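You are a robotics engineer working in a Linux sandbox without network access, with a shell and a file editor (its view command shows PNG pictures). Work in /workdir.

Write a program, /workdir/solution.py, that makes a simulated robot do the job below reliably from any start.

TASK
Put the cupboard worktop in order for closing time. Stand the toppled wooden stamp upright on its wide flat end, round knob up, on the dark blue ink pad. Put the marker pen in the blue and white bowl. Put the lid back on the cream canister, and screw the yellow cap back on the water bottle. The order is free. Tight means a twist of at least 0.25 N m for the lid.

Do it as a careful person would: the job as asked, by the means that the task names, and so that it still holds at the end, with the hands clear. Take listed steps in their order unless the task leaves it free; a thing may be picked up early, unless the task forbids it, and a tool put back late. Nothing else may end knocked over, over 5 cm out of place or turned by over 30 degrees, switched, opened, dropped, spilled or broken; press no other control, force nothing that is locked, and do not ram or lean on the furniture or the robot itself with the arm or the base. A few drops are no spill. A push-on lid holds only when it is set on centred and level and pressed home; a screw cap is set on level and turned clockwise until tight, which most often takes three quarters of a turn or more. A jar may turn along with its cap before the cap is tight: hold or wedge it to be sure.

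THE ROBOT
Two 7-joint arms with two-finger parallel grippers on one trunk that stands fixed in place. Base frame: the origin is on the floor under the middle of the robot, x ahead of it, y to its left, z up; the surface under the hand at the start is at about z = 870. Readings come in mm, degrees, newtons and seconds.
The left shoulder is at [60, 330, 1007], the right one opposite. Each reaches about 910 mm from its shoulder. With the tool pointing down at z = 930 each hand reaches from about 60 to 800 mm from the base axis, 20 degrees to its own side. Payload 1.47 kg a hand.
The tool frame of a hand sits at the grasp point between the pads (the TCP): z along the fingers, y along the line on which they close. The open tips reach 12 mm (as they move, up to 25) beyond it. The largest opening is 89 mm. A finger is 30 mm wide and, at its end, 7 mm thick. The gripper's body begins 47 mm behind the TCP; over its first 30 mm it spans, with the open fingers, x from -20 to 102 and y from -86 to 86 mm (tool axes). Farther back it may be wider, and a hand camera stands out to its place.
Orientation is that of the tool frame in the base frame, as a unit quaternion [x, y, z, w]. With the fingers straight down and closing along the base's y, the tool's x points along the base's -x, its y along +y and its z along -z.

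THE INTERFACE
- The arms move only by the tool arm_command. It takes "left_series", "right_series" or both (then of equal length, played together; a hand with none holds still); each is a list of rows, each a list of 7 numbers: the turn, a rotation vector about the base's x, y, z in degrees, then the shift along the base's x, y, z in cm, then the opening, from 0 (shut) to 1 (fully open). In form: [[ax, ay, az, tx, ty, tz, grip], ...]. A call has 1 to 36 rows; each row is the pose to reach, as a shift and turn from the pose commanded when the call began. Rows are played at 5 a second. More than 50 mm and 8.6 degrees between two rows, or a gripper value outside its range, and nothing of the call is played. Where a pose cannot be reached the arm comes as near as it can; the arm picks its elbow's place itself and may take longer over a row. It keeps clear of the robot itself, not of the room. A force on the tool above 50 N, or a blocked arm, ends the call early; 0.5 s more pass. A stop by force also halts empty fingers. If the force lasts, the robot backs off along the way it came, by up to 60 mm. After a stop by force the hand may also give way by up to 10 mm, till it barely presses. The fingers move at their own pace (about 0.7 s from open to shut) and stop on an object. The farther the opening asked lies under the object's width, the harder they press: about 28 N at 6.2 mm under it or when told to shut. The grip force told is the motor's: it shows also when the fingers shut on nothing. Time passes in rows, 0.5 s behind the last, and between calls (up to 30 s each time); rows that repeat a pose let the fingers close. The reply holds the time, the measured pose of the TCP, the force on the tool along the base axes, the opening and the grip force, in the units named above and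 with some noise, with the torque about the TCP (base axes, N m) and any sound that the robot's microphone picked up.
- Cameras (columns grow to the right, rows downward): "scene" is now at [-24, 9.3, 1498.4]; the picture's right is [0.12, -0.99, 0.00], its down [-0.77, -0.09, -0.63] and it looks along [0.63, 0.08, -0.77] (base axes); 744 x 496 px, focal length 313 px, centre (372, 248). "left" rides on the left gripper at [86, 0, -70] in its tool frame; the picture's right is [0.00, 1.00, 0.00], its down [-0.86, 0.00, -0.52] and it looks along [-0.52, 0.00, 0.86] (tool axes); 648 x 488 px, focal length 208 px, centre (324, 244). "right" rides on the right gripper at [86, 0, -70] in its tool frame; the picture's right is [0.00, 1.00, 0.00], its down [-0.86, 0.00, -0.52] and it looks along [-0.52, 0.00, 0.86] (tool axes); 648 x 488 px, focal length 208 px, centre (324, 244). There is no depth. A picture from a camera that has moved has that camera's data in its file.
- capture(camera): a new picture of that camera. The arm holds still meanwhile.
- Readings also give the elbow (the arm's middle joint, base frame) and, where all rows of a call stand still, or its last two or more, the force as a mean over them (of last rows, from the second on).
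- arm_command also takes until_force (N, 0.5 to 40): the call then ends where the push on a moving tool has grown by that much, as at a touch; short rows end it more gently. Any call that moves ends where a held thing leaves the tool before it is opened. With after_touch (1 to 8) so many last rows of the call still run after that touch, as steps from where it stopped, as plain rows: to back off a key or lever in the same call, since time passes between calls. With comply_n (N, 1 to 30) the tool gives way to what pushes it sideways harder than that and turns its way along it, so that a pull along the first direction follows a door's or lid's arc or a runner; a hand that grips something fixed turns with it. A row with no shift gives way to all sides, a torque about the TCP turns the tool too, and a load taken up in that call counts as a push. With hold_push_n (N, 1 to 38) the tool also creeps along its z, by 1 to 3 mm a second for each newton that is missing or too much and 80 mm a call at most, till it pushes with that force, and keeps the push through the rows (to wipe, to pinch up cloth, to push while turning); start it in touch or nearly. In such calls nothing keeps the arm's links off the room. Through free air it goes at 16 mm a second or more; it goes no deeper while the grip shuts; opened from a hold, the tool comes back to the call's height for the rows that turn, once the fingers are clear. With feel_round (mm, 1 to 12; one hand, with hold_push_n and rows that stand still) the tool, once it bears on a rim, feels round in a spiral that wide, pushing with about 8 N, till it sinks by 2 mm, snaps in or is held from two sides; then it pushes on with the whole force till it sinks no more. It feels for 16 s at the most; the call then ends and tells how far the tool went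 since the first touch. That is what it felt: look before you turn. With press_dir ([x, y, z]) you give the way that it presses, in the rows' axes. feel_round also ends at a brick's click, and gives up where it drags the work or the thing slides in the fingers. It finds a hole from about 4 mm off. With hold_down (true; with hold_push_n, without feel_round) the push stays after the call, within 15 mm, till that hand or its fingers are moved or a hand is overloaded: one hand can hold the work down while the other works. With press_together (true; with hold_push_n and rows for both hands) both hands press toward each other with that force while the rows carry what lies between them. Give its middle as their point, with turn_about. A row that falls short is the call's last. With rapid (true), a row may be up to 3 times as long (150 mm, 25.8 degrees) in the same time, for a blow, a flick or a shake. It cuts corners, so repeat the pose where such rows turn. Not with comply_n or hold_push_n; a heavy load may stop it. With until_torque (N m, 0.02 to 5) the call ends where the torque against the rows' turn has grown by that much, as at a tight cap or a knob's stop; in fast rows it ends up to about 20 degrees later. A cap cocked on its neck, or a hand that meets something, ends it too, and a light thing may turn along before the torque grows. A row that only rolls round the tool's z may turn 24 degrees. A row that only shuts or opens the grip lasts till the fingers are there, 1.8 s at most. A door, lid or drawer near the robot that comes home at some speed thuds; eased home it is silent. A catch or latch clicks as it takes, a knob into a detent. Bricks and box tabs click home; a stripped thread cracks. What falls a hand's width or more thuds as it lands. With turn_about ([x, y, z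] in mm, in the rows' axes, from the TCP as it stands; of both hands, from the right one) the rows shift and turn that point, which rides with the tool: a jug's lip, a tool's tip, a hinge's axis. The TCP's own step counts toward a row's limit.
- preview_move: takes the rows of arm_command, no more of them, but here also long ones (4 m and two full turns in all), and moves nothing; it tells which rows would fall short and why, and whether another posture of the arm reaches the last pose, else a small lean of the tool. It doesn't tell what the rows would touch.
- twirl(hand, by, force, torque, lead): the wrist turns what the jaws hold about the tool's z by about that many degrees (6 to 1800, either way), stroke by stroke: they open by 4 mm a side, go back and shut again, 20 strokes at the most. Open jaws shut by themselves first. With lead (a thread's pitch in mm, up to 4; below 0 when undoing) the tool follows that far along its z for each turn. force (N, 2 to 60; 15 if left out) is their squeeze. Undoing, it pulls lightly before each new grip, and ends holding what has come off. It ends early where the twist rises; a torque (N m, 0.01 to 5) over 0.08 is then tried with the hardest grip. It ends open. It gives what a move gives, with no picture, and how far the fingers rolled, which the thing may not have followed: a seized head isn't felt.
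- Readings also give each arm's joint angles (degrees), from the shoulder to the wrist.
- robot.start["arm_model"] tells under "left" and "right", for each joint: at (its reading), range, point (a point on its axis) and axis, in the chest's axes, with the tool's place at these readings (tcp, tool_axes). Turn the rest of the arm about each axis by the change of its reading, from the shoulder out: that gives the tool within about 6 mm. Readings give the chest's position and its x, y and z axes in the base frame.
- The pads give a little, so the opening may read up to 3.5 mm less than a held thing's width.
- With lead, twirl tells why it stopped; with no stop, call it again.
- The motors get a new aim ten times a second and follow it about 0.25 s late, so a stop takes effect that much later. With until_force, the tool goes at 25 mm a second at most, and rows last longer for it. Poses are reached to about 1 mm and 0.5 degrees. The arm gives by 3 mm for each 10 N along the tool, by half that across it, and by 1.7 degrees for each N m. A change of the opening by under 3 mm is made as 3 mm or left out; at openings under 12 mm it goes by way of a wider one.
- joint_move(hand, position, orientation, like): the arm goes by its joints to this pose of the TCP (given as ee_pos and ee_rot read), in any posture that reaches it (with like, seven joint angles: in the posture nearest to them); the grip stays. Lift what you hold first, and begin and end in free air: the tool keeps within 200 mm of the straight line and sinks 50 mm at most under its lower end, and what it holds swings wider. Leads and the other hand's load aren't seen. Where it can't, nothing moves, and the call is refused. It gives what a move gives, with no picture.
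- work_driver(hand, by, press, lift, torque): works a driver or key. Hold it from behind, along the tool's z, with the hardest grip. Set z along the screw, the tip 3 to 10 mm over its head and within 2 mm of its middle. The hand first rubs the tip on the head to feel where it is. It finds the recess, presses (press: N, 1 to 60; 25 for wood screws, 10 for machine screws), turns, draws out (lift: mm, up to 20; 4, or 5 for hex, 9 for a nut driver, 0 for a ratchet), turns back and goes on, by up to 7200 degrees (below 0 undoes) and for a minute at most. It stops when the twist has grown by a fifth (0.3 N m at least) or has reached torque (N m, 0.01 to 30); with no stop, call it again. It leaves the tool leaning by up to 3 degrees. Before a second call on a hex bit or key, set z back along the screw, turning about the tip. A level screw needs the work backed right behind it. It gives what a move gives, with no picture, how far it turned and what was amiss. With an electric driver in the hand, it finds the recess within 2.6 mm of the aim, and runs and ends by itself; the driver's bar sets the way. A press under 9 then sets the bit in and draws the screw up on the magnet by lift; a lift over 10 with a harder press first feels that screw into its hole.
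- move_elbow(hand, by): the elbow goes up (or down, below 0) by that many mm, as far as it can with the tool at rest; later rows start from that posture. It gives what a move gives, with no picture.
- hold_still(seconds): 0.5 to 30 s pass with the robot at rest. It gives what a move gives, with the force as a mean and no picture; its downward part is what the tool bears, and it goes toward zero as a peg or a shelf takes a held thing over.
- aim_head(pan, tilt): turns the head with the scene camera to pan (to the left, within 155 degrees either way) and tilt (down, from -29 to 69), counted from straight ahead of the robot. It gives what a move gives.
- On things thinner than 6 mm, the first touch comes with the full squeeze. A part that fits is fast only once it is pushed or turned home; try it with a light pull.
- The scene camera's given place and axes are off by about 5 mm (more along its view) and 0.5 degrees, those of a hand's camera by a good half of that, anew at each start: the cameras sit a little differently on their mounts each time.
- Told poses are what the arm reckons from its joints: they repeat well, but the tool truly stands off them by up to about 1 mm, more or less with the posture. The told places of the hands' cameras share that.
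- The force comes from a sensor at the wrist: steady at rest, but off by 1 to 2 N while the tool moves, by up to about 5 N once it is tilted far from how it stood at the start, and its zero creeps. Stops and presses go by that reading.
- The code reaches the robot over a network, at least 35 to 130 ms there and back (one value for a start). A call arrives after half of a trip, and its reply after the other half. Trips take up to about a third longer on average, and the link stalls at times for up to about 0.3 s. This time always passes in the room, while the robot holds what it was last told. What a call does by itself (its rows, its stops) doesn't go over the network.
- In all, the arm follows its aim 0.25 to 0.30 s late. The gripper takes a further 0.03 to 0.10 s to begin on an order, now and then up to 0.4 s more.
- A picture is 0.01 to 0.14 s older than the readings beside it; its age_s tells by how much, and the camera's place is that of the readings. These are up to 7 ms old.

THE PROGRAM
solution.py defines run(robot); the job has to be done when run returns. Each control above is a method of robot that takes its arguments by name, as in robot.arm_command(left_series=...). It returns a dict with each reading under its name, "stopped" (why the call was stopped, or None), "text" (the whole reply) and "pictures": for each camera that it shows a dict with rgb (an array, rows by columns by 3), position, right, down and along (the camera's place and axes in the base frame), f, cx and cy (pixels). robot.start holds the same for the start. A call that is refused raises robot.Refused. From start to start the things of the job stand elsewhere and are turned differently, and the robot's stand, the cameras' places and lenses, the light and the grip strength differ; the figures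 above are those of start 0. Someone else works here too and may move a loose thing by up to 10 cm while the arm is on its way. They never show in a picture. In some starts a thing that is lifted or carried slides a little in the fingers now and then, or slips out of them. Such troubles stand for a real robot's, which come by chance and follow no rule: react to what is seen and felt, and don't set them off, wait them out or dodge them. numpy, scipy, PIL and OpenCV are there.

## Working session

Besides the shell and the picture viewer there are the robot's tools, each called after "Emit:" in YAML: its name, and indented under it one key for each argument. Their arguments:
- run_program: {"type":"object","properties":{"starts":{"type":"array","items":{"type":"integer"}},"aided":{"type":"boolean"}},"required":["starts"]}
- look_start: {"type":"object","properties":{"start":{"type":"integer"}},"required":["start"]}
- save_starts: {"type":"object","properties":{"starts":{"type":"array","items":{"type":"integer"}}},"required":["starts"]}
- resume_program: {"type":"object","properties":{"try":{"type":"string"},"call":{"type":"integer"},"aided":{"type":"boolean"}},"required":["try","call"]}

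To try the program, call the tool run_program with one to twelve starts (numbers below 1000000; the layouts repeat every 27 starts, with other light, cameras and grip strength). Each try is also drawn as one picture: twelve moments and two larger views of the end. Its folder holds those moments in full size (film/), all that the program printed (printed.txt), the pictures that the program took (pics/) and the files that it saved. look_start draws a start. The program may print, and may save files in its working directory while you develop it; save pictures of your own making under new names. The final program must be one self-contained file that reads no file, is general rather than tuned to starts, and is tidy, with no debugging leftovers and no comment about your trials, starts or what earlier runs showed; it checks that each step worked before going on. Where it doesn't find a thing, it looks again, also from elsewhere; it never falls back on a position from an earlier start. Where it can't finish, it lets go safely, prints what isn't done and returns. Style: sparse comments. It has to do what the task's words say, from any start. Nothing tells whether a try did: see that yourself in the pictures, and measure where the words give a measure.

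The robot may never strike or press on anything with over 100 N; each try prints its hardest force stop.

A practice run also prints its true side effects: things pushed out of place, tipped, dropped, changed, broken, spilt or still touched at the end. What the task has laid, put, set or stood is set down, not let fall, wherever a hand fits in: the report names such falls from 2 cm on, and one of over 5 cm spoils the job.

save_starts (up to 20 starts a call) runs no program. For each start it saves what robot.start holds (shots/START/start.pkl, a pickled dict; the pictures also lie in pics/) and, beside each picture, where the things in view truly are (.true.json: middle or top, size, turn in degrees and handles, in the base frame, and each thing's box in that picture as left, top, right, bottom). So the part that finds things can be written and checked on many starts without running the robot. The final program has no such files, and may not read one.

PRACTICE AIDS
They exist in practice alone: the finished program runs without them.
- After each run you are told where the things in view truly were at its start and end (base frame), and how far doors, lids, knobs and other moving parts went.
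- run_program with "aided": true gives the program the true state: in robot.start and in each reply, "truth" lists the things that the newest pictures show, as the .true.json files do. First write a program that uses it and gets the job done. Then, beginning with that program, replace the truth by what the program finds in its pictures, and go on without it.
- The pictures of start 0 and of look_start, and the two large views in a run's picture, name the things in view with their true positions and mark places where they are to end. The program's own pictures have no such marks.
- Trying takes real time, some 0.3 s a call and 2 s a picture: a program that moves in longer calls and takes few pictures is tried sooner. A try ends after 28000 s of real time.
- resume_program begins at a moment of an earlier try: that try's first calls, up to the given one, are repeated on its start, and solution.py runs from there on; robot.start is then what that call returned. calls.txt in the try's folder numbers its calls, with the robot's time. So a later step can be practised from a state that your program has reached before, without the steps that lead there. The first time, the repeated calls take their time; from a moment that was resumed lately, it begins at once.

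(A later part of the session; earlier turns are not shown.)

```bash
cd /workdir && cat src/10_head.py src/20_things.py src/30_vision.py
```

```text
"""Tidy the worktop: cap on the bottle, lid on the canister, pen in the bowl, stamp on the pad.

Lengths are in mm and angles in degrees, in the base frame unless named otherwise.
"""
from collections import namedtuple
from copy import copy
from functools import partial
from itertools import combinations_with_replacement, product

import cv2
import numpy as np
from scipy.optimize import least_squares
from scipy.spatial.transform import Rotation

HANDS = ("left", "right")
OTHER = {"left": "right", "right": "left"}
SIDE = {"left": 1.0, "right": -1.0}
TOP = 870.0
SPAN = 88.9
EX, EY, EZ = np.eye(3)
DOWN = np.diag([-1.0, 1.0, -1.0])
CAMERA = (86.0, 0.0, -70.0)


class Trouble(Exception):
    """A step did not work as it should."""


class NoWay(Trouble):
    """A thing cannot be brought to its place from where it lies."""


# ---------------------------------------------------------------- geometry

def spin(vector):
    return Rotation.from_rotvec(vector, degrees=True).as_matrix()


def turn_between(a, b):
    return Rotation.from_matrix(b @ np.swapaxes(a, -1, -2)).as_rotvec(degrees=True)


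def heading(angle):
    return np.array([np.cos(np.radians(angle)), np.sin(np.radians(angle)), 0.0])


def bearing(vector):
    return np.degrees(np.arctan2(vector[1], vector[0]))


def wrap(angle):
    return (angle + 180.0) % 360.0 - 180.0


def ramp(x, low, high):
    return np.clip((x - low) / (high - low), 0.0, 1.0)


def apart(a, b):
    return float(np.hypot(a[0] - b[0], a[1] - b[1]))


def at_height(p, z):
    return np.array([p[0], p[1], z], float)


class Pose(namedtuple("Pose", "p R")):
    def __call__(self, points):
        return np.asarray(points, float) @ self.R.T + self.p

    def __matmul__(self, other):
        return Pose(self(other.p), self.R @ other.R)

    def inverse(self):
        return Pose(-self.p @ self.R, self.R.T)

    def shifted(self, by):
        return Pose(self.p + by, self.R)

    def upright(self, z):
        return Pose(at_height(self.p, z), spin(EZ * bearing(self.R[:, 0])))

    def near(self, other, distance, angle):
        return np.linalg.norm(self.p - other.p) < distance and np.linalg.norm(turn_between(self.R, other.R)) < angle

    @property
    def lean(self):
        return np.degrees(np.arccos(np.clip(self.R[2, 2], -1.0, 1.0)))


def backed(pose, by):
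    return pose.shifted(-by * pose.R[:, 2])


def tip_depth(opening):
    """How far the fingertips reach beyond the TCP at this opening."""
    return np.sqrt(55.0 ** 2 - (opening / 2 - 9.0) ** 2) - 30.0


def lathe(profile, n=48):
    angles = np.arange(n) * 360.0 / n
    return np.array([heading(a) * r + EZ * z for r, z in profile for a in angles])


def lattice(xs, ys, zs):
    return np.array(list(product(xs, ys, zs)), float)


def outward(points):
    flat = points * [1, 1, 0]
    return flat / np.linalg.norm(flat, axis=1, keepdims=True)


# ---------------------------------------------------------------- the things

# A cue is a set of points that show a colour (or lack it, with sign -1); an outline is a convex
# part whose edge is looked for. A rest is a way in which the thing can lie on a flat top.
Cue = namedtuple("Cue", "colour points sign normals", defaults=(1, None))
Outline = namedtuple("Outline", "colour points")
Kind = namedtuple("Kind", "cues outlines symmetry rests solids")

STANDING = Pose(np.zeros(3), np.eye(3))
CAP_R, CAP_H, CAP_GRASP = 15.6, 12.8, 27.1
BOTTLE_R, BOTTLE_WAIST, BOTTLE_H, RING_H, CAP_SEAT = 32.0, 60.0, 213.0, 199.4, 203.0
CANISTER_R, CANISTER_H = 53.0, 135.0
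LID_R, LID_H, LID_CROWN, LID_SEAT = 56.0, 44.0, 25.0, 122.0
PAD_H = 13.0
PEN_R, PEN_HALF = 9.0, 67.5
BOWL_R, BOWL_H = 75.0, 68.0
BOWL_INSIDE = np.array([(0, 11), (28, 12), (42, 20), (55, 32), (65, 47), (72, 68)], float)
KNOB = np.array([0.0, 0.0, 61.0])
HOMES = {"cap": "bottle", "lid": "canister", "pen": "bowl", "stamp": "pad"}
WANTED = {"cap": "tight on the bottle", "lid": "on the canister", "pen": "in the bowl", "stamp": "standing on the pad"}


def disc(radius, z):
    return np.vstack([lathe([(radius, z)], 14), lathe([(radius / 2, z)], 6)])


def wall(colour, profile, sink=0.0):
    points = lathe(profile, 20)
    return Cue(colour, points, 1, outward(points) - EZ * sink)


def faces(colour, parts):
    return Cue(colour, np.vstack([points for _, points in parts]), 1,
               np.vstack([np.tile(normal, (len(points), 1)) for normal, points in parts]))


def label(angles, heights):
    """Points on the oval body of the spray bottle."""
    return np.array([heading(a) * [55, 29, 0] + EZ * z for a in angles for z in heights])


def along_x(points):
    return points[:, [2, 0, 1]]


KINDS = {
    "cap": Kind(
        [Cue("yellow", disc(11, 12)), *(Cue("yellow", lathe([(r, 7)], 16), -1) for r in (25, 38))],
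        [Outline("yellow", lathe([(CAP_R, 0), (CAP_R, 11.6), (14.8, CAP_H)]))],
        0, [STANDING], [("post", CAP_R, 0, CAP_H)]),
    "bottle": Kind(
        [wall("trace", [(15, RING_H)], -0.3), Cue("warm", lathe([(29, RING_H)], 16), -1),
         Cue("water", lathe([(12, 112), (12, 126), (10, 140)], 5)),
         Cue("warm", lathe([(14, 70), (14, 105)], 5), -1)],
        [Outline("gold", lathe([(15.7, RING_H - 2.1), (15.7, RING_H + 2.1)]))],
        0, [STANDING], [("post", BOTTLE_R, 0, 150), ("post", 25, 150, 175), ("post", 17, 175, 218)]),
    "canister": Kind(
        [Cue("inside", disc(44, CANISTER_H)), Cue("inside", lathe([(61, CANISTER_H)], 20), -1)],
        [Outline("inside", lathe([(51.3, CANISTER_H - 1.2)]))],
        0, [STANDING], [("post", CANISTER_R, 0, CANISTER_H)]),
    "lid": Kind(
        [Cue("cream", lathe([(46, 20), (34, 22)], 12)), Cue("wood", disc(5, 39))],
        [Outline("cream", lathe([(54.9, -0.5), (55, 14.5), (53.3, 18), (49.3, 20.6)])),
         Outline("wood", lathe([(8.6, 34.6), (11.1, 38.6), (8.6, 42.6)], 24))],
        0, [STANDING], [("post", LID_R, 0, LID_CROWN), ("post", 11, LID_CROWN, LID_H)]),
    "pad": Kind(
        [Cue("navy", lattice((-43, -22, 0, 22, 43), (-28, -10, 10, 28), [PAD_H])),
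         Cue("navy", np.vstack([lattice((-40, -20, 0, 20, 40), (-44, 44), [8]),
                                lattice((-59, 59), (-26, -9, 9, 26), [8])]), -1)],
        [Outline("navy", lattice((-49.1, 49.1), (-34, 34), (1.5, 10)))],
        180, [STANDING], [("box", (-50, -35, 0), (50, 35, PAD_H))]),
    "bowl": Kind(
        [wall("blue", [(68, 48), (73, 60)], 0.6), Cue("ivory", disc(55, BOWL_H)),
         Cue("ivory", lathe([(88, BOWL_H)], 20), -1)],
        [Outline("ivory", lathe([(73, BOWL_H - 0.5)]))],
        0, [STANDING], [("shell", BOWL_INSIDE)]),
    "pen": Kind(
        [Cue("dark", lattice((23, 33, 43, 53, 62), (-4, 4), [0])),
         Cue("light", lattice((-54, -42, -30, -18, -6, 8), (-3, 3), [2])),
         Cue("dark", np.vstack([lattice((25, 42, 60), (-19, 19), [0]), [[80, 0, 0]]]), -1),
         Cue("light", lattice((-50, -25, 0), (-16, 16), [0]), -1)],
        [Outline("black", along_x(lathe([(9, 19), (9, 66)], 12))),
         Outline("black", along_x(lathe([(8.2, -67), (8.2, -59)], 12)))],
        360, [Pose(EZ * PEN_R, np.eye(3))], [("box", (-PEN_HALF, -9, -9), (PEN_HALF, 9, 9))]),
    "stamp": Kind(
        [Cue("wood", np.vstack([lattice((-9, 0, 9), [0], (52, 60)), lattice([0], [0], (26, 35, 44, 72))])),
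         faces("grain", [(EZ, lattice((-26, -17, 17, 26), (-9, 9), [18]))]
               + [(s * EX, lattice([s * 31], (-8, 8), (7, 14))) for s in (-1, 1)]
               + [(s * EY, lattice((-28, -14, 14, 28), [s * 16], [16.5])) for s in (-1, 1)]),
         Cue("wood", np.vstack([lattice((-24, 24), [0], (48, 62, 76)), lattice((-12, 12), [0], [90]),
                                lattice((-40, 40), [0], (5, 15))]), -1)],
        [Outline("wood", lattice((-30.8, 30.8), (-15.5, 15.5), (14.6, 17.6))),
         Outline("wood", lathe([(7.3, 37), (14.7, 57), (15.3, 63), (13.6, 69), (7.8, 74.5), (1, 77)], 16))],
        360, [Pose(EZ * 16, spin(EX * 90)), STANDING, Pose(EZ * 31, spin(EY * 104))],
        [("box", (-31, -16, 0), (31, 16, 18)), ("box", (-15, -15, 18), (15, 15, 78))]),
    "foot": Kind([], [], 0, [], [("box", (-31, -16, 0), (31, 16, 18))]),
    "spray": Kind(
        [Cue("leafy", lattice((-7, 7), [0], (214, 224))),
         Cue("leafy", np.array([(-38, 0, 212), (-39, 0, 224), (-47, 0, 260), (0, 0, 219)])),
         faces("leafy", [(heading(a), label([a], (16, 38, 60, 88))) for a in (-130, -110, -90, -70, -50)]),
         Cue("green", np.vstack([label((-115, -90, -65), (112, -10)), lattice((-64, 64), [0], (30, 70))]), -1)],
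        [Outline("green", lathe([(16.5, 210), (16.5, 229)], 16)),
         Outline("green", lattice((-55, -40), (-8, 8), (252, 269))),
         *(Outline("green", label((a, a + 29), (8, 98))) for a in (-148, -119, -90, -61))],
        360, [STANDING],
        [("box", (-57, -20, 0), (57, 20, 130)), ("box", (-42, -31, 0), (42, 31, 130)),
         ("box", (-44, -25, 130), (44, 25, 200)), ("box", (-60, -20, 200), (60, 20, 273))]),
    "roll": Kind(
        [Cue("wrapper", lattice((-80, -55, -28, 0, 28, 55, 80), (-14, 0, 14), [28])),
         faces("green", [(np.array([0, y, z - 26]) / 26, lattice((-60, -30, 0, 30, 60), [y], [z]))
                         for y, z in ((13, 48), (20, 42), (25, 33))]),
         Cue("green", lattice((-60, -30, 0, 30, 60), (0, -10), [51]), -1),
         Cue("wrapper", np.vstack([lattice((-60, 0, 60), (-44, 44), [28]), lattice((-110, 110), [0], [28])]), -1)],
        [Outline("wrapper", np.vstack([along_x(lathe([(25.5, -73), (25.5, 73)], 16)) + EZ * 26.5,
                                       lattice((-94, 94), (-25, 25), [26])]))],
        360, [STANDING], [("box", (-84, -27, 0), (84, 27, 55)), ("box", (-97, -27, 0), (97, 27, 36))]),
    "fingers": Kind(
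        [], [Outline("black", np.vstack([lattice((-15.4, 14), [side * 44.95], (11.8, -18)),
                                         lattice([14], [side * 52.7], (11.8, 2))])) for side in (-1, 1)], 0, [], []),
}


def over_pad(points, pad):
    return np.all(np.abs(pad.inverse()(points)[:, :2]) < (52, 37), 1)


def propped(stamp, pad):
    """The pose of a stamp on its side, with those of its three ends raised that lie over the pad."""
    ends = stamp([(-26, 0, 9), (26, 0, 9), KNOB])
    rise = TOP + 16 + PAD_H * over_pad(ends, pad) - ends[:, 2]
    ahead, aside, up = np.linalg.solve(np.c_[(ends - stamp.p)[:, :2], np.ones(3)], rise)
    return Pose(stamp.p + EZ * up, spin(np.degrees([aside, -ahead, 0])) @ stamp.R)
# ---------------------------------------------------------------- vision

def colour_layers(rgb):
    """Soft masks of the colours that matter, balanced on the grey top and walls."""
    image = cv2.GaussianBlur(np.asarray(rgb, np.float32), (0, 0), 0.7)
    grey = image[::4, ::4].reshape(-1, 3) + 1.0
    grey = grey[(grey.mean(1) > 45) & (grey.mean(1) < 220)]
    tint = np.log(grey / grey.mean(1, keepdims=True))
    cast = np.median(tint, 0)
    for width in (0.06, 0.03, 0.02):
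        near = np.abs(tint - cast).max(1) < width
        cast = np.median(tint[near], 0) if near.any() else cast
    image = image / (np.exp(cast) * np.median(grey.mean(1))).astype(np.float32)
    log = np.log(image + 0.06)
    red, blue, shine = log[..., 0] - log[..., 1], log[..., 2] - log[..., 1], image.mean(2)
    small = cv2.resize(np.clip(shine * 100, 0, 255).astype(np.uint8), None, fx=0.25, fy=0.25)
    around = cv2.resize(cv2.medianBlur(small, 21), shine.shape[::-1]).astype(np.float32) / 100
    contrast = shine / (around + 0.01)
    plain = ramp(np.hypot(red, blue), 0.22, 0.12)
    green = ramp(red, -0.15, -0.35) * ramp(blue, -0.1, -0.3)
    dark = ramp(contrast, 0.7, 0.42) * plain
    hue = ramp(red, -0.08, 0.0) * ramp(-blue - 2.0 * red, -0.03, 0.05)
    yellow = ramp(blue, -0.11, -0.42) * hue
    wood = ramp(red, 0.04, 0.11) * ramp(red - blue, 0.09, 0.22) * ramp(2.6 * red + blue, 0.0, 0.08)
    return {
        "yellow": yellow,
        "gold": ramp(blue, -0.02, -0.24) * hue,
        "trace": cv2.blur(cv2.dilate(yellow, np.ones((3, 3))), (3, 3)),
        "warm": ramp(blue, -0.16, -0.3),
        "water": 0.15 + 0.85 * ramp(blue - red, 0.02, 0.09) * ramp(blue, 0.3, 0.2) * ramp(blue, -0.06, -0.02),
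        "leafy": cv2.dilate(green, np.ones((5, 5))),
        "wood": wood,
        "grain": 0.15 + 0.85 * cv2.dilate(wood, np.ones((3, 3))),
        "navy": ramp(blue, 0.13, 0.3) * ramp(red, -0.4, -0.25),
        "blue": ramp(blue, 0.15, 0.35) * ramp(red, -0.12, -0.32),
        "cream": ramp(blue, -0.04, -0.095) * ramp(blue, -0.27, -0.19) * ramp(shine, 0.3, 0.45),
        "ivory": ramp(cv2.GaussianBlur(blue, (0, 0), 0.8), -0.012, -0.052) * ramp(blue, -0.27, -0.19),
        "inside": np.maximum(ramp(blue, -0.15, -0.26) * ramp(red, 0.04, 0.1) * ramp(shine, 0.95, 0.7),
                             ramp(shine, 0.25, 0.15)),
        "light": ramp(contrast, 0.95, 1.25) * plain,
        "wrapper": np.maximum(green, dark),
        "green": green,
        "dark": dark,
        "black": 2.0 - 2.0 * np.minimum(shine, 1.5),
    }


def sample(image, uv, border=0.0):
    flat = np.nan_to_num(uv.reshape(-1, 2), nan=-9.0).clip(-9, 9999).astype(np.float32) - 0.5
    count = len(flat)
    grid = np.resize(flat, (-(-count // 1000), 1000, 2))
    values = cv2.remap(image, grid, None, cv2.INTER_LINEAR, borderValue=border)
    return values.ravel()[:count].reshape(uv.shape[:-1])


class View:
    """A picture with its camera; `mount` corrects the camera's told place (shift, turn)."""

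    def __init__(self, camera, picture, mount):
        self.camera, self.mount, self.focal = camera, mount, picture["f"]
        self.centre = np.array([picture["cx"], picture["cy"]])
        axes = np.array([picture["right"], picture["down"], picture["along"]], float).T
        self.told = Pose(np.array(picture["position"], float), Rotation.from_matrix(axes).as_matrix())
        self.layers = colour_layers(picture["rgb"])
        self.free = np.ones(picture["rgb"].shape[:2], np.float32)

    def hiding(self, parts):
        """The same view, but for what these convex sets of points cover."""
        hidden = np.zeros(self.free.shape, np.uint8)
        for part in parts:
            uv = self.pixels(part)
            uv = uv[np.isfinite(uv[:, 0])].clip(-3000, 3000)
            if len(uv) > 2:
                cv2.fillConvexPoly(hidden, cv2.convexHull(uv.astype(np.int32)), 1)
        view = copy(self)
        view.free = self.free * (1 - cv2.dilate(hidden, np.ones((9, 9), np.uint8)))
        return view

    def eye(self, mount=None):
        mount = self.mount if mount is None else mount
        return self.told @ Pose(mount[:3], spin(mount[3:]))

    def pixels(self, points, mount=None):
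        eye = self.eye(mount)
        local = (points - eye.p) @ eye.R
        depth = np.where(local[..., 2:] > 5, local[..., 2:], np.nan)
        return self.centre + self.focal * local[..., :2] / depth


def support(cues, places, turns, views):
    """How well each view bears out each pose, from 0 to 1; NaN where it does not show the place."""
    table = np.ones((len(views), len(places)))
    for cue in cues:
        points = places[:, None] + cue.points @ np.swapaxes(turns, 1, 2)
        for row, view in zip(table, views):
            uv = view.pixels(points)
            wanted = np.ones(points.shape[:2])
            if cue.normals is not None:
                ray = view.eye().p - points
                facing = np.sum(ray * (cue.normals @ np.swapaxes(turns, 1, 2)), 2)
                wanted = (facing > 0.1 * np.linalg.norm(ray, axis=2)) * 1.0
            weight = wanted * sample(view.free, uv)
            share = np.sum(weight * sample(view.layers[cue.colour], uv), 1) / (weight.sum(1) + 1e-6)
            share = share if cue.sign > 0 else (1.0 - share) ** 2
            row *= np.where(weight.sum(1) > 0.5 * wanted.sum(1), share, np.where(wanted.any(1), np.nan, 0.35))
    return table


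def agreement(table):
    """The views' joint support, the best counting most as glare or other things may spoil some; and their weight."""
    ranked = -np.sort(-np.sqrt(table), 0)
    weights = 0.62 ** np.arange(len(table))[:, None] * np.isfinite(ranked)
    return np.nansum(ranked * weights, 0) / (0.5 + 0.5 * np.maximum(weights.sum(0), 1)), weights.sum(0)


def score(name, pose, views):
    value, seen = agreement(support(KINDS[name].cues, pose.p[None], pose.R[None], views))
    return float(value[0] * (0.5 + 0.5 / max(seen[0], 1))), bool(seen[0])


def search(name, views, area, floor, room):
    """For each of its rests, the best pose of a thing at height `floor` in the free room of area (x0, x1, y0, y1)."""
    kind = KINDS[name]
    step = 4.0 if kind.symmetry == 0 else 7.0
    grid = lattice(np.arange(area[0], area[1], step), np.arange(area[2], area[3], step), [floor])
    yaws = np.arange(0, max(kind.symmetry, 1), 15.0)
    found = []
    for rest in kind.rests:
        first = kind.cues[0]
        anchor = rest(first.points.mean(0))
        spots = grid + EZ * anchor[2]
        if kind.symmetry == 0:
            hint = support([first._replace(points=first.points[::2], normals=None)],
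                           grid + rest.p, rest.R[None], views)
        else:
            blot = Cue(first.colour, lathe([(5, 0)], 5))
            hint = support([blot], spots, np.eye(3)[None], views)
        hint = agreement(hint)[0]
        order = np.argsort(-hint)[:6000 if kind.symmetry == 0 else 1500]
        spots = spots[order[hint[order] > 0.15]]
        spots = spots[room.gap(spots * [1, 1, 0] + EZ * (floor + 6), 0) > 2]
        if not len(spots):
            continue

        def rate(spots, yaws):
            turns = spin(yaws[:, None] * EZ)
            places = spots + turns @ (rest.p - anchor)
            return agreement(support(kind.cues, places, turns @ rest.R, views))[0], places, turns @ rest.R

        tried, angles = np.repeat(spots, len(yaws), 0), np.tile(yaws, len(spots))
        values, peaks = rate(tried, angles)[0], []
        for _ in range(4):
            best = np.argmax(values)
            spot, yaw = tried[best], angles[best]
            for size in (3.0, 1.5):
                steps = lattice(*[np.arange(-2, 3) * size] * 2, np.arange(-2, 3) * size * 1.5 * bool(kind.symmetry))
                fine, places, turns = rate(spot + steps * [1, 1, 0], yaw + steps[:, 2])
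                k = np.argmax(fine)
                spot, yaw = spot + steps[k] * [1, 1, 0], yaw + steps[k, 2]
            peaks.append((fine[k], Pose(places[k], turns[k])))
            values[np.linalg.norm(tried - tried[best], axis=1) < 20] = -1
        found.append(max(peaks, key=lambda peak: peak[0])[1])
    return found


def edges(name, outline, pose, view, reach):
    """Model points on the outline, their image normals, where the picture has that edge, and how many were sought."""
    uv = view.pixels(pose(outline.points))
    if not np.isfinite(uv).all():
        return None
    ring = cv2.convexHull(uv.astype(np.float32), returnPoints=False).ravel()
    ring = np.append(ring, ring[0])
    run = np.r_[0, np.cumsum(np.linalg.norm(np.diff(uv[ring], axis=0), axis=1))]
    count = int(np.clip(run[-1] / 3, 8, 60))
    marks = (np.arange(count) + 0.5) * run[-1] / count
    side = np.searchsorted(run, marks) - 1
    part = ((marks - run[side]) / np.diff(run)[side])[:, None]
    points = outline.points[ring[side]] * (1 - part) + outline.points[ring[side + 1]] * part
    tangent = uv[ring[side + 1]] - uv[ring[side]]
    normal = tangent[:, ::-1] * [1, -1] / np.linalg.norm(tangent, axis=1, keepdims=True)
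    spot = view.pixels(pose(points))
    normal *= np.sign(np.sum(normal * (spot - uv.mean(0)), 1, keepdims=True))
    sought = sample(view.free, spot) > 0.99
    for other in KINDS[name].outlines:
        if other is not outline and other.colour == outline.colour:
            hull = cv2.convexHull(np.nan_to_num(view.pixels(pose(other.points))).astype(np.float32))
            sought &= [cv2.pointPolygonTest(hull, tuple(p), True) < -2 for p in spot]
    reach = np.clip(reach * view.focal / np.linalg.norm(pose.p - view.told.p), 2.0, 25.0)
    offsets = np.arange(-reach - 1.5, reach + 1.6, 0.25)
    line = spot[:, None] + offsets[:, None] * normal[:, None]
    profile, clear = sample(view.layers[outline.colour], line), sample(view.free, line)
    drop = (profile[:, :-12] - profile[:, 12:]) * (np.minimum(clear[:, :-12], clear[:, 12:]) > 0.99)
    middle = offsets[6:-6]
    best = np.argmax(drop * (1 - 0.4 * (middle / reach) ** 2), 1)
    rows = np.arange(count)
    slope = np.maximum(-np.diff(profile, axis=1), 0)[rows[:, None], best[:, None] + np.arange(12)]
    offset = offsets[best] + 0.25 * (slope @ (np.arange(12) + 0.5)) / (slope.sum(1) + 1e-9)
    good = sought & (drop[rows, best] > 0.4)
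    level = np.sum(normal * spot, 1) + offset
    return points[good], normal[good], level[good], sought.sum()


def fit(poses, views, slack=(40, 40, 0, 0, 0, 30), frame=None, cameras=(), reaches=(8, 4, 2)):
    """Fits the things' outlines to the edges seen, and with them the mounts of the named cameras.

    slack says how far each part of a pose (shift, turn) may be off, about the thing's origin or in `frame`.
    Returns the poses and, for each, the share of its outline that was found in place.
    """
    names = list(poses)
    # The last unknown of each thing is by how many pixels blur makes it look fatter.
    slack = np.r_[slack, 0.9]
    free = [np.flatnonzero(slack * [1, 1, 1, 1, 1, bool(KINDS[n].symmetry), 1]) for n in names]
    cuts = np.cumsum([len(f) for f in free] + [6] * len(cameras))
    mounts = [next(v.mount for v in views if v.camera == c) for c in cameras]
    spread = np.concatenate([slack[f] for f in free] + [[3, 3, 3, 0.4, 0.4, 0.4]] * len(cameras))
    x = np.concatenate([np.zeros(len(f)) for f in free] + mounts)

    def unpack(x):
        pieces, moved, fat = np.split(x, cuts[:-1]), {}, {}
        for name, index, piece in zip(names, free, pieces):
            change = np.zeros(7)
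            change[index] = piece
            pivot = frame or STANDING.shifted(poses[name].p)
            moved[name] = pivot @ Pose(change[:3], spin(change[3:6])) @ pivot.inverse() @ poses[name]
            fat[name] = change[6]
        return moved, fat, dict(zip(cameras, pieces[len(names):]))

    def misses(x):
        moved, fat, mount = unpack(x)
        return [np.sum(normal * view.pixels(moved[name](points), mount.get(view.camera)), 1) + fat[name] - level
                for name, view, (points, normal, level, _) in seen]

    def cost(x):
        miss = np.nan_to_num(np.concatenate(misses(x)))
        return np.r_[0.5 * miss / np.sqrt(1 + np.abs(miss) / soft), x / spread]

    for reach in reaches:
        moved, soft = unpack(x)[0], reach / 8
        seen = [(n, v, edges(n, o, moved[n], v, reach)) for n in names for v in views for o in KINDS[n].outlines]
        seen = [item for item in seen if item[2] is not None]
        if not seen:
            return poses, dict.fromkeys(names, 0.0)
        x = least_squares(cost, x, x_scale=np.minimum(spread, 3), max_nfev=12).x
        for mount, new in zip(mounts, unpack(x)[2].values()):
            mount[:] = new
    hits, total = dict.fromkeys(names, 0), dict.fromkeys(names, 1)
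    for (name, _, found), miss in zip(seen, misses(x)):
        hits[name] += np.sum(np.abs(miss) < 1.2)
        total[name] += found[3]
    return unpack(x)[0], {n: hits[n] / total[n] for n in names}
```

```bash
cd /workdir && cat src/40_arm.py src/45_plan.py
```

```text
# ---------------------------------------------------------------- the robot's body

def gripper_parts(opening):
    """Convex parts of a gripper in its tool frame, as its own camera sees them."""
    half, tip = opening / 2, tip_depth(opening)
    parts = [lattice((-30, 27), (-52, 52), (-48, -66))]
    for s in (-1, 1):
        pad = lattice((-15, 15), (s * half, s * (half + 8)), [tip])
        heel = lattice((-15, 15), (s * half, s * (half + 16)), [tip - 40])
        joint = lattice((-15, 15), (s * (half + 2), s * (half + 40)), [tip - 58])
        root = lattice((-15, 15), (s * 10, s * (half / 2 + 66)), [-80])
        parts += [np.vstack(pair) for pair in ((pad, heel), (heel, joint), (joint, root))]
    return parts


def finger_corners(opening):
    half = opening / 2
    return lattice((-15, 15), (-half - 7, -half, half, half + 7), [tip_depth(opening)])


def gripper_balls(opening):
    """Balls (x, y, z, radius) in the tool frame that cover a gripper; the fingertips come first."""
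    half, tip = opening / 2, tip_depth(opening)
    rows = [(x, s * (half + 3.5), tip - 5, 5) for s in (-1, 1) for x in (-10, 0, 10)]
    for s in (-1, 1):
        rows += [(-7, s * (half + 6), tip - 19, 9), (7, s * (half + 6), tip - 19, 9),
                 (0, s * (half + 9), tip - 38, 16), (0, s * (half + 26), tip - 60, 16),
                 (0, s * (half / 2 + 48), -76, 17), (0, s * 25, -72, 26), (0, s * 17, -106, 38)]
    rows += [(-43, y, z, 17) for y in (-10, 10) for z in (-89, -111)]
    rows += [(*CAMERA, 24), (95, 0, -84, 20), (62, 0, -100, 18), (0, 0, -150, 43), (0, 0, -195, 46), (0, 0, -242, 48)]
    return np.array(rows, float)


def solid_distance(solid, points):
    if solid[0] == "box":
        return np.linalg.norm(np.maximum(np.maximum(solid[1] - points, points - solid[2]), 0), axis=-1)
    out, up = np.hypot(points[..., 0], points[..., 1]), points[..., 2]
    if solid[0] == "post":
        return np.hypot(np.maximum(out - solid[1], 0), np.maximum(np.maximum(solid[2] - up, up - solid[3]), 0))
    gaps = []
    for (r0, z0), (r1, z1) in zip(solid[1][:-1], solid[1][1:]):
        t = np.clip(((out - r0) * (r1 - r0) + (up - z0) * (z1 - z0)) / ((r1 - r0) ** 2 + (z1 - z0) ** 2), 0, 1)
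        gaps.append(np.hypot(out - r0 - t * (r1 - r0), up - z0 - t * (z1 - z0)))
    return np.min(gaps, 0)


def cover(name):
    """Balls that cover a thing while it is carried."""
    if name == "lid":
        return np.c_[lathe([(40, 14)], 8), np.full(8, 19.0)]
    if name == "pen":
        return np.c_[lattice(np.linspace(-59, 59, 8), [0], [0]), np.full(8, 10.0)]
    if name == "stamp":
        return np.array([(-17, 0, 12, 19), (17, 0, 12, 19), (0, 0, 61, 16)], float)
    return np.array([(0, 0, 10, CAP_R)])


class Room:
    """What an arm has to keep clear of."""

    def __init__(self, things, wall=np.inf, balls=np.zeros((0, 4))):
        self.things, self.wall, self.balls = things, wall, balls

    def gap(self, points, radii, skip=()):
        gap = np.minimum(self.wall - points[..., 0], 740 - np.abs(points[..., 1]))
        gap = np.minimum(gap, np.hypot(points[..., 0] + 70, points[..., 1]) - 90)
        for name, pose in self.things.items():
            near = np.linalg.norm(points - pose.p, axis=-1) < 400
            if name not in skip and near.any():
                local = pose.inverse()(points[near])
                gap[near] = np.min([gap[near]] + [solid_distance(s, local) for s in KINDS[name].solids], 0)
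        flat, centres = points.reshape(-1, 3), self.balls[:, :3]
        squares = (flat ** 2).sum(1)[:, None] + (centres ** 2).sum(1) - 2 * flat @ centres.T
        others = (np.sqrt(np.maximum(squares, 0)) - self.balls[:, 3]).min(1, initial=999).reshape(gap.shape)
        return np.minimum(gap, others - 8) - radii


class Arm:
    """Kinematics of one arm, for many postures at once."""

    def __init__(self, model, chest):
        self.home, self.limits = np.array(model["at"]), np.array(model["range"])
        self.points = chest(model["point"])
        self.axes = np.array(model["axis"]) @ chest.R.T
        self.axes /= np.linalg.norm(self.axes, axis=1, keepdims=True)
        self.tool = Pose(chest(model["tcp"]),
                         Rotation.from_matrix(chest.R @ np.array(model["tool_axes"]).T).as_matrix())
        self.cross = np.array([np.cross(axis, np.eye(3)).T for axis in self.axes])

    def chain(self, q):
        angles = np.radians(q - self.home)[..., None, None]
        turns = np.eye(3) + np.sin(angles) * self.cross + (1 - np.cos(angles)) * (self.cross @ self.cross)
        R, shift, points, axes = np.eye(3), np.zeros((len(q), 3)), [], []
        for i in range(7):
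            points.append(R @ self.points[i] + shift)
            R = R @ turns[:, i]
            axes.append(R @ self.axes[i])
            shift = points[-1] - R @ self.points[i]
        return R @ self.tool.p + shift, R @ self.tool.R, np.stack(points, 1), np.stack(axes, 1)

    def step(self, q, p, R, damping=4.0):
        """The smallest change of the joints toward a pose, as the controller makes it."""
        tcp, now, points, axes = self.chain(q)
        jacobian = np.concatenate([np.cross(axes, tcp[:, None] - points), 200 * axes], 2)
        error = np.c_[p - tcp, 200 * np.radians(turn_between(now, R))]
        square = np.swapaxes(jacobian, 1, 2) @ jacobian + damping * np.eye(6)
        return np.degrees(jacobian @ np.linalg.solve(square, error[..., None]))[..., 0], np.linalg.norm(error, axis=1)

    def postures(self, p, R, rng):
        """A posture for each pose, from scattered elbow-up guesses."""
        ahead = bearing((p - self.points[0]).T) * np.sign(self.axes[0, 2])
        q = rng.uniform([-40, -30, -45, 70, -150, 10, -170], [40, 30, 45, 150, 150, 110, 170], (len(p), 7))
        q[:, 0] += ahead
        for i in range(36):
            change = self.step(q, p, R, 2000.0 if i < 20 else 4.0)[0]
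            q += change * np.minimum(1, 25 / (np.abs(change).max(1, keepdims=True) + 1e-9))
            q[:, 4::2] = wrap(q[:, 4::2])
            q[:, :4] = np.clip(q[:, :4], self.limits[:4, 0], self.limits[:4, 1])
        return q

    def reach(self, p, R):
        """How far from the shoulder the wrist has to be at the least."""
        away = p - 247 * R[..., 2] - self.points[0]
        along = np.sum(away * R[..., 2], -1)
        return np.hypot(along, np.sqrt(np.maximum(np.sum(away ** 2, -1) - along ** 2, 0)) - 76)

    def links(self, points, axes):
        """Centres and radii of balls that cover the arm from its shoulder to its wrist."""
        shoulder, elbow, wrist = points[:, 1], points[:, 3], points[:, 4]
        line = axes[:, 4] * np.sum((wrist - elbow) * axes[:, 4], 1, keepdims=True)
        # The links pass the elbow and the wrist on one side, which is mirrored between the arms.
        past_elbow, past_wrist = (axes[:, i] * np.sign(self.points[0, 1]) for i in (3, 5))
        centres = [shoulder + (elbow - shoulder) * t for t in (0.0, 0.35, 0.7, 1.0)]
        centres += [elbow + 65 * past_elbow, wrist - 0.84 * line + 62 * past_elbow]
        centres += [wrist - line * t for t in (0.82, 0.62, 0.42, 0.22)]
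        centres += [wrist - 0.2 * line + 58 * past_wrist, wrist + 50 * past_wrist, wrist - 18 * past_wrist]
        return np.stack(centres, 1), np.array([80, 75, 72, 72, 56, 56, 56, 52, 52, 54, 38, 46, 46], float)

    def balls(self, q, opening):
        tcp, R, points, axes = self.chain(np.array([q], float))
        centres, radii = self.links(points, axes)
        hand = gripper_balls(opening)
        base = [(*(self.points[0] - EZ * d), 66) for d in (80, 160)]
        return np.vstack([np.c_[centres[0], radii], np.c_[Pose(tcp[0], R[0])(hand[:, :3]), hand[:, 3]], base])


# ---------------------------------------------------------------- planning

# A route is a list of tool poses, of which the first is approached from above. A task offers routes
# by (cost, key); its fingers stand at `opening`, or at `width` on the thing, and may come at what `touch`
# names. A plan's `lead` lists the poses up to the route; given a `posture`, the third is reached by the joints.
Load = namedtuple("Load", "name grasp width source", defaults=(None,))
Task = namedtuple("Task", "options route opening width touch load", defaults=(SPAN, SPAN, (), None))
Plan = namedtuple("Plan", "cost hand key lead posture final")
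HIGH = TOP + 345.0


def without(task, key):
    return task._replace(options=[option for option in task.options if option[1] != key])


def stack(routes):
    return np.array([[w.p for w in r] for r in routes]), np.array([[w.R for w in r] for r in routes])


def subdivide(places, turns, size=30.0):
    """The poses along straight legs, each with the number of its leg, for many routes of equal length."""
    yield 0, places[:, 0], turns[:, 0]
    for i in range(places.shape[1] - 1):
        shift, turn = places[:, i + 1] - places[:, i], turn_between(turns[:, i], turns[:, i + 1])
        count = int(np.ceil(max(np.linalg.norm(shift, axis=1).max() / size,
                                np.linalg.norm(turn, axis=1).max() * 2.5 / size)))
        for t in np.arange(1, count + 1) / max(count, 1):
            yield i, places[:, i] + shift * t, spin(turn * t) @ turns[:, i]


def hand_gap(room, task, p, R):
    """The room that is left round the gripper and its load; fingertips may come nearer."""
    def placed(points):
        return p[:, None] + points[:, :3] @ np.swapaxes(R, 1, 2)
    balls = gripper_balls(task.opening)
    points = placed(balls)
    gap = np.minimum(room.gap(points, balls[:, 3], task.touch), points[..., 2] - balls[:, 3] - TOP + 3)
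    gap[:, :6] += 3
    gap = gap.min(1)
    if gap.min() < 20:
        corners = placed(np.vstack([finger_corners(task.opening), finger_corners(task.width)]))
        gap = np.minimum(gap, room.gap(corners, 0, task.touch).min(1) + 1)
    if task.load:
        balls = cover(task.load.name)
        points = placed(task.load.grasp(balls[:, :3]))
        gap = np.minimum(gap, room.gap(points, balls[:, 3], (*task.touch, "bowl")).min(1) + 3)
    return gap


def body_gap(arm, room, task, q):
    tcp, R, points, axes = arm.chain(q)
    centres, radii = arm.links(points, axes)
    links = np.minimum(room.gap(centres[:, 3:], radii[3:]), centres[:, 3:, 2] - radii[3:] - TOP - 10).min(1)
    hand = tcp[:, None] + np.array([(0, 0, -20), (0, 0, -110), CAMERA, (0, 0, -210)]) @ np.swapaxes(R, 1, 2)
    own = np.concatenate([centres[:, :3], centres[:, :1] - EZ * 110], 1)
    folded = np.linalg.norm(np.concatenate([hand, centres[:, -2:]], 1)[:, :, None] - own[:, None], axis=3)
    return np.minimum(np.minimum(links - 6, folded.min((1, 2)) - 138), hand_gap(room, task, tcp, R))


def tightness(gap):
    return np.where(gap < 2, np.inf, 60 * np.exp(-np.maximum(gap, 0) / 7))


def rehearse(arm, room, task, q, routes, leaving=None):
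    """Follows routes from postures q: the cost of each (infinite if it fails) and its last posture.

    Given `leaving`, the fingers keep that opening for two legs, and the start may be a tight place.
    """
    places, turns = stack(routes)
    # A leg of about half a turn might be taken either way round.
    half_turn = (np.sum(turns[:, 1:] * turns[:, :-1], (2, 3)) < -0.96).any(1)
    cost, worst, ease = np.where(half_turn, np.inf, 0.0), np.full(len(q), 99.0), np.full(len(q), 99.0)
    alive, q = np.arange(len(q)), q.copy()
    for count, (leg, p, R) in enumerate(subdivide(places, turns)):
        moved = 0
        for _ in range(3):
            change, error = arm.step(q[alive], p[alive], R[alive])
            q[alive] += change
            moved = moved + change
        early = leaving is not None and leg < 2
        gap = body_gap(arm, room, task._replace(opening=leaving, width=leaving) if early else task, q[alive])
        margin = np.minimum(q[alive] - arm.limits[:, 0], arm.limits[:, 1] - q[alive]).min(1)
        if count == 0:
            first_gap, first_margin = gap.min(), margin.min()
        if leaving is not None and count < 3:
            gap, margin = gap + max(0, 12 - first_gap), margin + max(0, 8 - first_margin)
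        worst[alive], ease[alive] = np.minimum(worst[alive], gap), np.minimum(ease[alive], margin)
        cost[alive] += (0.006 * np.abs(moved).sum(1) + 0.02 * np.maximum(np.abs(moved).max(1) - 14, 0) ** 2
                        + 1.5 * np.exp(-np.maximum(gap, 0) / 12))
        failed = (gap < 2) | (margin < 3) | (error > 1.0)
        cost[alive[failed]] = np.inf
        alive = alive[~failed]
        if not len(alive):
            break
    twisted = 0.05 * np.abs(q[:, 2]) + 0.15 * np.maximum(np.abs(q[:, 1]) - 50, 0)
    return cost + tightness(worst) + 25 * np.exp(-np.maximum(ease, 0) / 9) + twisted, q


def swing_cost(arm, room, task, start, goals):
    """The cost of going to each posture by the joints."""
    path = start + np.linspace(0, 1, 16)[:, None, None] * (goals - start)
    gap = body_gap(arm, room, task, path.reshape(-1, 7)).reshape(16, -1).min(0)
    tcp = arm.chain(path.reshape(-1, 7))[0].reshape(16, -1, 3)
    stray = np.linalg.norm(tcp - np.linspace(tcp[0], tcp[-1], 16), axis=2).max(0)
    sink = np.minimum(tcp[0, :, 2], tcp[-1, :, 2]) - tcp[..., 2].min(0)
    cost = tightness(gap - 8) + 0.012 * np.abs(goals - start).sum(1)
    return np.where((stray < 170) & (sink < 40), cost, np.inf)


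def extremes(arm, room, task, routes):
    """The least room for the hand and the longest reach on each route."""
    gap, reach = np.full(len(routes), 99.0), np.zeros(len(routes))
    for _, p, R in subdivide(*stack(routes), size=20.0):
        gap, reach = np.minimum(gap, hand_gap(room, task, p, R)), np.maximum(reach, arm.reach(p, R))
    return gap, reach


def shortlist(arm, room, task):
    """The options whose routes are in reach and leave room for the hand, the best first."""
    routes = [task.route(key) for _, key in task.options]
    if not routes:
        return []
    cost = np.array([c for c, _ in task.options], float)
    gap, reach = extremes(arm, room, task, routes)
    rank = cost + tightness(gap) + np.where(reach > 642, np.inf, 0.25 * np.maximum(reach - 590, 0))
    return [(rank[i], cost[i], task.options[i][1], routes[i]) for i in np.argsort(rank) if np.isfinite(rank[i])]


def aloft(arm, pose, z):
    """A pose lifted to height z, and drawn in toward the shoulder as far as the reach demands."""
    spots = at_height(pose.p, max(z, pose.p[2])) - np.arange(0, 300, 10)[:, None] * heading(
        bearing(pose.p - arm.points[0]))
    return Pose(spots[np.argmax(arm.reach(spots, pose.R) <= max(610, arm.reach(*pose)))], pose.R)


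def way_up(arm, room, task, q, opening):
    """The best way from posture q up into free air: its three poses, its cost and its last posture."""
    here = Pose(*(part[0] for part in arm.chain(q[None])[:2]))
    exits = [(0, here), (8, aloft(arm, here, here.p[2] + 70)), (8, backed(here, 60)), (12, backed(here, 130))]
    tries = list(product(exits, (0, 100, 200)))
    ways = [[here, out, aloft(arm, out, HIGH - less)] for (_, out), less in tries]
    costs, finals = rehearse(arm, room, task, np.tile(q, (len(ways), 1)), ways, opening)
    k = np.argmin(costs + [extra + less / 2 for (extra, _), less in tries])
    return ways[k], costs[k], finals[k]


def plan(hand, arm, room, task, q=None, opening=SPAN):
    """The best way from posture q to one of a task's routes, or None; without q, the best route."""
    rng = np.random.default_rng(0)
    listed, best = shortlist(arm, room, task), None
    if q is not None:
        (here, out, raised), rise, risen = way_up(arm, room, task, q, opening)
    for first in range(0, min(len(listed), 240), 24):
        batch = listed[first:first + 24]
        if best and batch[0][0] > best.cost - 15:
            break
        tries = [item for item in batch for _ in range(10)]
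        ways = [way for *_, route in batch for way in [[aloft(arm, route[0], HIGH), *route]] * 10]
        places, turns = stack(ways)
        postures = arm.postures(places[:, 0], turns[:, 0], rng)
        costs, finals = rehearse(arm, room, task, postures, ways)
        costs += [item[1] for item in tries]
        fine = np.isfinite(costs)
        if q is not None and fine.any():
            costs[fine] += swing_cost(arm, room, task, risen, postures[fine])
            costs += rise / 3 + (48 if task.load else 4)
        k = np.argmin(costs)
        lead = None if q is None else [out, raised, *ways[k][:2]]
        plans = [Plan(costs[k], hand, tries[k][2], lead, postures[k], finals[k])]
        if q is not None:
            tries, ways = list(product(batch, (0, 50, 100, 160, 225, 300))), []
            for (*_, route), lift in tries:
                level = max(here.p[2], route[0].p[2])
                level = max(level, min(level + lift, HIGH + 40))
                ways.append([here, out, aloft(arm, out, level), aloft(arm, route[0], level), *route])
            costs, finals = rehearse(arm, room, task, np.tile(q, (len(ways), 1)), ways, opening)
            costs += [item[1] + lift * (0.045 if task.load else 0.005) for item, lift in tries]
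            k = np.argmin(costs)
            plans.append(Plan(costs[k], hand, tries[k][0][2], ways[k][1:5], None, finals[k]))
        best = cheapest(plans + [best])
    return best


def cheapest(plans):
    return min((p for p in plans if p and np.isfinite(p.cost)), key=lambda p: p.cost, default=None)
```

```bash
cd /workdir && cat src/48_tasks.py
```

```text
# ---------------------------------------------------------------- routes for the steps

ROUND = range(0, 360, 15)


def pointing_down(yaw):
    return spin(EZ * yaw) @ DOWN


def pinch(point, R, openings, floor):
    """The tool pose that gets the pads as far round `point` as the floor allows, and how far that is."""
    corners = np.vstack([finger_corners(w) for w in openings]) @ R.T
    tip = tip_depth(openings[-1])
    room = point[2] - floor + (corners[:, 2] - tip * R[2, 2]).min()
    side = np.sign(R[2, 0])
    steps = lattice(np.arange(0, 12.1, 0.5), [0], np.arange(-9, 13.1, 0.5))
    spots = steps * [-side, 0, -1] + [0, 0, tip]
    fits = (spots @ R[2] - tip * R[2, 2]) <= room
    bite = np.where(fits, np.minimum(15 - steps[:, 0], steps[:, 2]) - 0.05 * steps[:, 0], -99)
    return Pose(point - R @ spots[np.argmax(bite)], R), bite.max()


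def parking(hand):
    def route(yaw):
        return [Pose(np.array([420, 420 * SIDE[hand], TOP + 400]),
                     spin(EZ * (yaw - 90 * SIDE[hand])) @ spin(EY * -22) @ DOWN)]
    return Task([(abs(yaw) / 5, yaw) for yaw in (0, -15, 15)], route)


def drawing_back(hand, R, load):
    """Takes a hand out of the way without tipping it."""
    def route(key):
        x, y, yaw = key
        return [Pose(np.array([x, y * SIDE[hand], TOP + 370]), spin(EZ * yaw) @ R)]
    keys = product((460, 400, 520), (370, 310, 430), (0, -30, 30, -60, 60))
    options = [(np.hypot(k[0] - 460, k[1] - 370) / 12 + abs(k[2]) / 10, k) for k in keys]
    return carrying(load, options, route, 0) if load else Task(options, route)


def looking_down(spot):
    def route(key):
        yaw, height = key
        R = pointing_down(yaw)
        return [Pose(at_height(spot, HIGH + height) - 30 * R[:, 0], R)]
    return Task([(k[1] / 10, k) for k in product(ROUND[::2], (10, 60))], route)


def carrying(load, options, route, slack, touch=()):
    """A task with a load, at the end of which the fingers open by `slack`."""
    return Task(options, route, load.width + slack, load.width, touch, load)


def taking_from_above(at, name, height, width, opening):
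    """Fingers straight down round a cap or a knob, their tips `height` over the thing's foot."""
    def route(yaw):
        grasp = Pose(at[name].p + EZ * (height + tip_depth(width)), pointing_down(yaw))
        return [grasp.shifted(EZ * 65), grasp]
    return Task([(0, yaw) for yaw in ROUND], route, opening, width, (name,))


def taking_cap(at):
    return taking_from_above(at, "cap", CAP_GRASP - tip_depth(2 * CAP_R), 2 * CAP_R, 54)


def tipping_cap(at):
    """Takes the cap between the pads' corners and tips it by nearly a quarter turn."""
    def route(key):
        def pose(turn, height):
            R = spin(EZ * key[0]) @ spin(EY * (key[1] - turn)) @ DOWN
            return Pose(at["cap"].p + EZ * height - R @ (-11, 0, tip_depth(2 * CAP_R) - 2), R)
        return [pose(0, 75), pose(0, CAP_H / 2), pose(0, 21), pose(42, 22), pose(85, 18.5)]
    return Task([(key[1] - 52, key) for key in product(ROUND, (52, 58, 64))], route, 46, 2 * CAP_R, ("cap",))


def taking_lid(at):
    return taking_from_above(at, "lid", LID_CROWN + 3, 20.5, 46)


def hop(shift):
    """The steps of a shift along the top, lifted on the way by as much as its z says."""
    return shift * EZ, shift, shift * [1, 1, 0]


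def holding_bottle(at, way, shift):
    """Level fingers that come down on both sides of the bottle."""
    def route(key):
        turn, height = key
        hold = Pose(at["bottle"].p + EZ * height, np.c_[EZ, heading(way + turn - 90), heading(way + turn)])
        over = backed(hold, 10).shifted(EZ * (238 - height))
        return [over, hold.shifted(EZ * 55), hold, *(hold.shifted(step) for step in hop(shift))]
    return Task([(abs(k[0]) / 7 + abs(k[1] - 112) / 3, k) for k in product((0, -7, 7), (112, 104, 118))],
                route, SPAN, BOTTLE_WAIST, ("bottle",))


def topping(at, load, rim, aside, level):
    """Brings a cap or a lid over its vessel, to the side at first so that the camera sees past it."""
    def route(yaw):
        R = pointing_down(yaw) @ level
        seat = Pose(at[HOMES[load.name]].p + EZ * rim - R @ load.grasp.p, R)
        view = seat.shifted(EZ * 42 - aside * heading(bearing(R[:, 0])))
        return [view, seat.shifted(EZ * 12), seat.shifted(-EZ * 16)]
    return carrying(load, [(0, yaw) for yaw in ROUND], route, 15, (HOMES[load.name],))


def capping(at, load):
    return topping(at, load, BOTTLE_H, 25, np.eye(3))


def lidding(at, load):
    return topping(at, load, CANISTER_H, 60, spin(np.degrees(np.cross(load.grasp.R[:, 2], -EZ))))


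def taking(touch, grasp, keys, opening, width):
    """Comes at a thing along the fingers; `grasp` gives the pose and the cost for each key."""
    def route(key):
        pose = grasp(*key)[0]
        return [backed(pose, 68), pose]
    options = [(grasp(*key)[1], key) for key in keys]
    return Task([option for option in options if np.isfinite(option[0])], route, opening, width, touch)


def shallowness(bite):
    return np.inf if bite < 3 else 0.6 * max(10 - bite, 0) ** 2


def taking_pen(at):
    def grasp(along, pitch, roll, flip):
        pen = at["pen"]
        R = pen.R @ spin(EX * roll) @ spin(EY * pitch) @ pointing_down(flip)
        pose, bite = pinch(pen(EX * along), R, (36, 2 * PEN_R), pen.p[2] - PEN_R + 2)
        return pose, abs(along) / 5 + abs(pitch) / 4 + abs(roll) + shallowness(bite + 1.5)
    return taking(["pen"], grasp, product((0, -22, 22, -44, 44), (0, -15, 15, -30, 30), (0, -7, 7), (0, 180)), 36, 17)


def pen_rest(slope):
    """Where the middle of a sloping pen lies lowest in the bowl: its distance off the axis and its height."""
    line = np.linspace(PEN_R - PEN_HALF, PEN_HALF - PEN_R, 40)[:, None] * spin(EY * -slope)[:, 0]
    spots = lattice(np.arange(0, 34.0), [0], np.arange(45, 85.0))
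    clear = solid_distance(("shell", BOWL_INSIDE), spots[:, None] + line).min(1) > PEN_R
    return min(spots[clear], key=lambda spot: spot[2] + 0.1 * spot[0])


def dropping_off_pen(at, load):
    slopes = {30: 0, 20: 3, 8: 40}
    rests = {slope: pen_rest(slope) for slope in slopes}
    unrolled = spin(EX * np.degrees(np.arctan2(-load.grasp.R[2, 1], -load.grasp.R[2, 2])))
    tool = Pose(np.zeros(3), unrolled) @ load.grasp.inverse()

    def route(key):
        way, slope, end, roll = key
        frame = Pose(at["bowl"].p, spin(EZ * way))
        pen = frame @ Pose(rests[slope] + EZ * 3, spin(EY * -slope) @ spin(EX * roll) @ spin(EZ * end))
        release = pen @ tool
        return [release.shifted(EZ * 62), release, backed(release, 45).shifted(EZ * 15)]
    keys = product(ROUND, rests, (0, 180), (0, -20, 20, -40, 40))
    keys = [key for key in keys if route(key)[1](CAMERA)[2] > TOP + BOWL_H + 32]
    return carrying(load, [(slopes[k[1]] + abs(k[3]) / 6, k) for k in keys], route, 17)


def taking_knob(at):
    """A hold on the stamp's knob; if it lies, the fingers lean toward the foot, so as to end up above the top."""
    stamp = at["stamp"]

    def from_above(tilt, yaw):
        R = pointing_down(yaw) @ spin(EY * tilt)
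        return Pose(stamp(KNOB) - R[:, 2] * (tip_depth(31) - 14), R), tilt / 3

    def across(tilt, roll, flip):
        R = spin(EZ * bearing(stamp.R[:, 2])) @ spin(EX * roll) @ spin(EY * tilt) @ pointing_down(flip)
        pose, bite = pinch(stamp(KNOB - EZ * 2), R, (48, 31), stamp(KNOB)[2] - 13)
        return pose, 6 + abs(tilt - 35) / 3 + abs(roll) / 3 + shallowness(bite)
    if stamp.lean < 30:
        return taking(["stamp"], from_above, product((0, 25), ROUND), 48, 31)
    return taking(["stamp"], across, product((10, 18, 26, 34, 42, 50), (0, -8, 8), (0, 180)), 48, 31)


def taking_foot(at):
    """A hold on both ends of the lying stamp's foot, with the fingertips short of its sole."""
    stamp = at["stamp"]

    def grasp(tilt, clearance, flip):
        frame = Pose(stamp.p, spin(EZ * bearing(stamp.R[:, 2])))
        R = spin(EY * tilt) @ pointing_down(flip)
        sine, cosine = np.sin(np.radians(tilt)), np.cos(np.radians(tilt))
        tips = np.array([3 + 15 * cosine, 0, clearance - 16 + 15 * sine])
        bite = 16 - tips[2] - (tips[0] - 11) * sine / cosine
        return frame @ Pose(tips - R[:, 2] * tip_depth(62), R), abs(tilt - 35) / 3 + shallowness(bite) + propping
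    propping = 2 * abs(stamp.lean - 90)
    level = stamp.lean > 60 and abs(stamp.R[2, 0]) < 0.12
    keys = product((14, 20, 26, 33, 40, 47), (4, 10, 15.5), (0, 180)) if level else ()
    return taking(["stamp", "foot"], grasp, keys, 77, 62)


def standing_stamp(at, load):
    def route(yaw):
        release = at["pad"] @ Pose(EZ * PAD_H, spin(EZ * yaw)) @ load.grasp.inverse()
        return [release.shifted(EZ * 40), release, backed(release, 60)]
    options = [(8 * abs(np.sin(np.radians(yaw))), yaw) for yaw in range(0, 360, 10)]
    return carrying(load, options, route, 17, ("pad",))


def seizing(at, name, point, depths, width, yaws):
    """A hold at any tilt round a point of a thing, with the fingertips at one of these depths under it."""
    middle = at[name](point)

    def grasp(yaw, tilt, roll, depth, flip):
        R = spin(EZ * (bearing(at[name].R[:, 2]) + yaw)) @ spin(EX * roll) @ spin(EY * tilt) @ pointing_down(flip)
        pose, bite = pinch(middle, R, (width + 15, width), middle[2] - depth)
        return pose, abs(tilt) / 5 + abs(roll) + abs(point[0]) + shallowness(bite + 1)
    keys = product(yaws, range(-45, 46, 15), (0, -10, 10), depths, (0, 180))
    return taking([name, "foot"] if name == "stamp" and point[2] < 18 else [name], grasp, keys, width + 15, width)


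def any_holds(name, pose):
    """All the holds that may get a thing out of a corner."""
    if name == "pen":
        return [taking_pen]
    yaws = ROUND[:12] if pose.lean < 30 else range(-45, 46, 15)
    holds = [{"cap": (EZ * 8, [6], 2 * CAP_R, yaws), "lid": (EZ * 38, [10], 20.5, yaws),
              "stamp": (KNOB - EZ * 2, [13, 6], 31, yaws)}[name]]
    if name == "stamp" and abs(pose.R[2, 1]) > 0.9:
        holds += [((0, 0, 10), [12, 3], 62, [0]), *(((x, 0, 9), [12, 3], 18, [90]) for x in (-25, 25))]
    return [partial(seizing, name=name, point=p, depths=d, width=w, yaws=y) for p, d, w, y in holds]


def laying_out(at, load, spots):
    """Sets a thing down the way it lay, at the clearest of some spots; the stamp with its knob toward the robot."""
    lay, middle = load.source, cover(load.name)[:, :3].mean(0)

    def route(key):
        spot, yaw = key
        R = spin(EZ * yaw) @ lay.R
        release = Pose(at_height(spots[spot] - R @ middle, lay.p[2]), R) @ load.grasp.inverse()
        return [release.shifted(EZ * 55), release.shifted(EZ * 10), backed(release, 60)]

    def awkward(yaw):
        return abs(wrap(bearing(lay.R[:, 2]) + yaw - 180)) / 4 if lay.lean > 30 else 0
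    room = Room({name: pose for name, pose in at.items() if name != load.name})
    clear = room.gap(spots[:, None] + [EZ * 5, EZ * 60], 0).min(1)
    costs = np.maximum(130 - clear, 0) / 2 + [apart(spot, (450, 0)) / 15 + apart(spot, lay.p) / 30 for spot in spots]
    keys = product(np.argsort(costs)[:12], ROUND[::2])
    return carrying(load, [(costs[spot] + awkward(yaw), (spot, yaw)) for spot, yaw in keys], route, 17)
```

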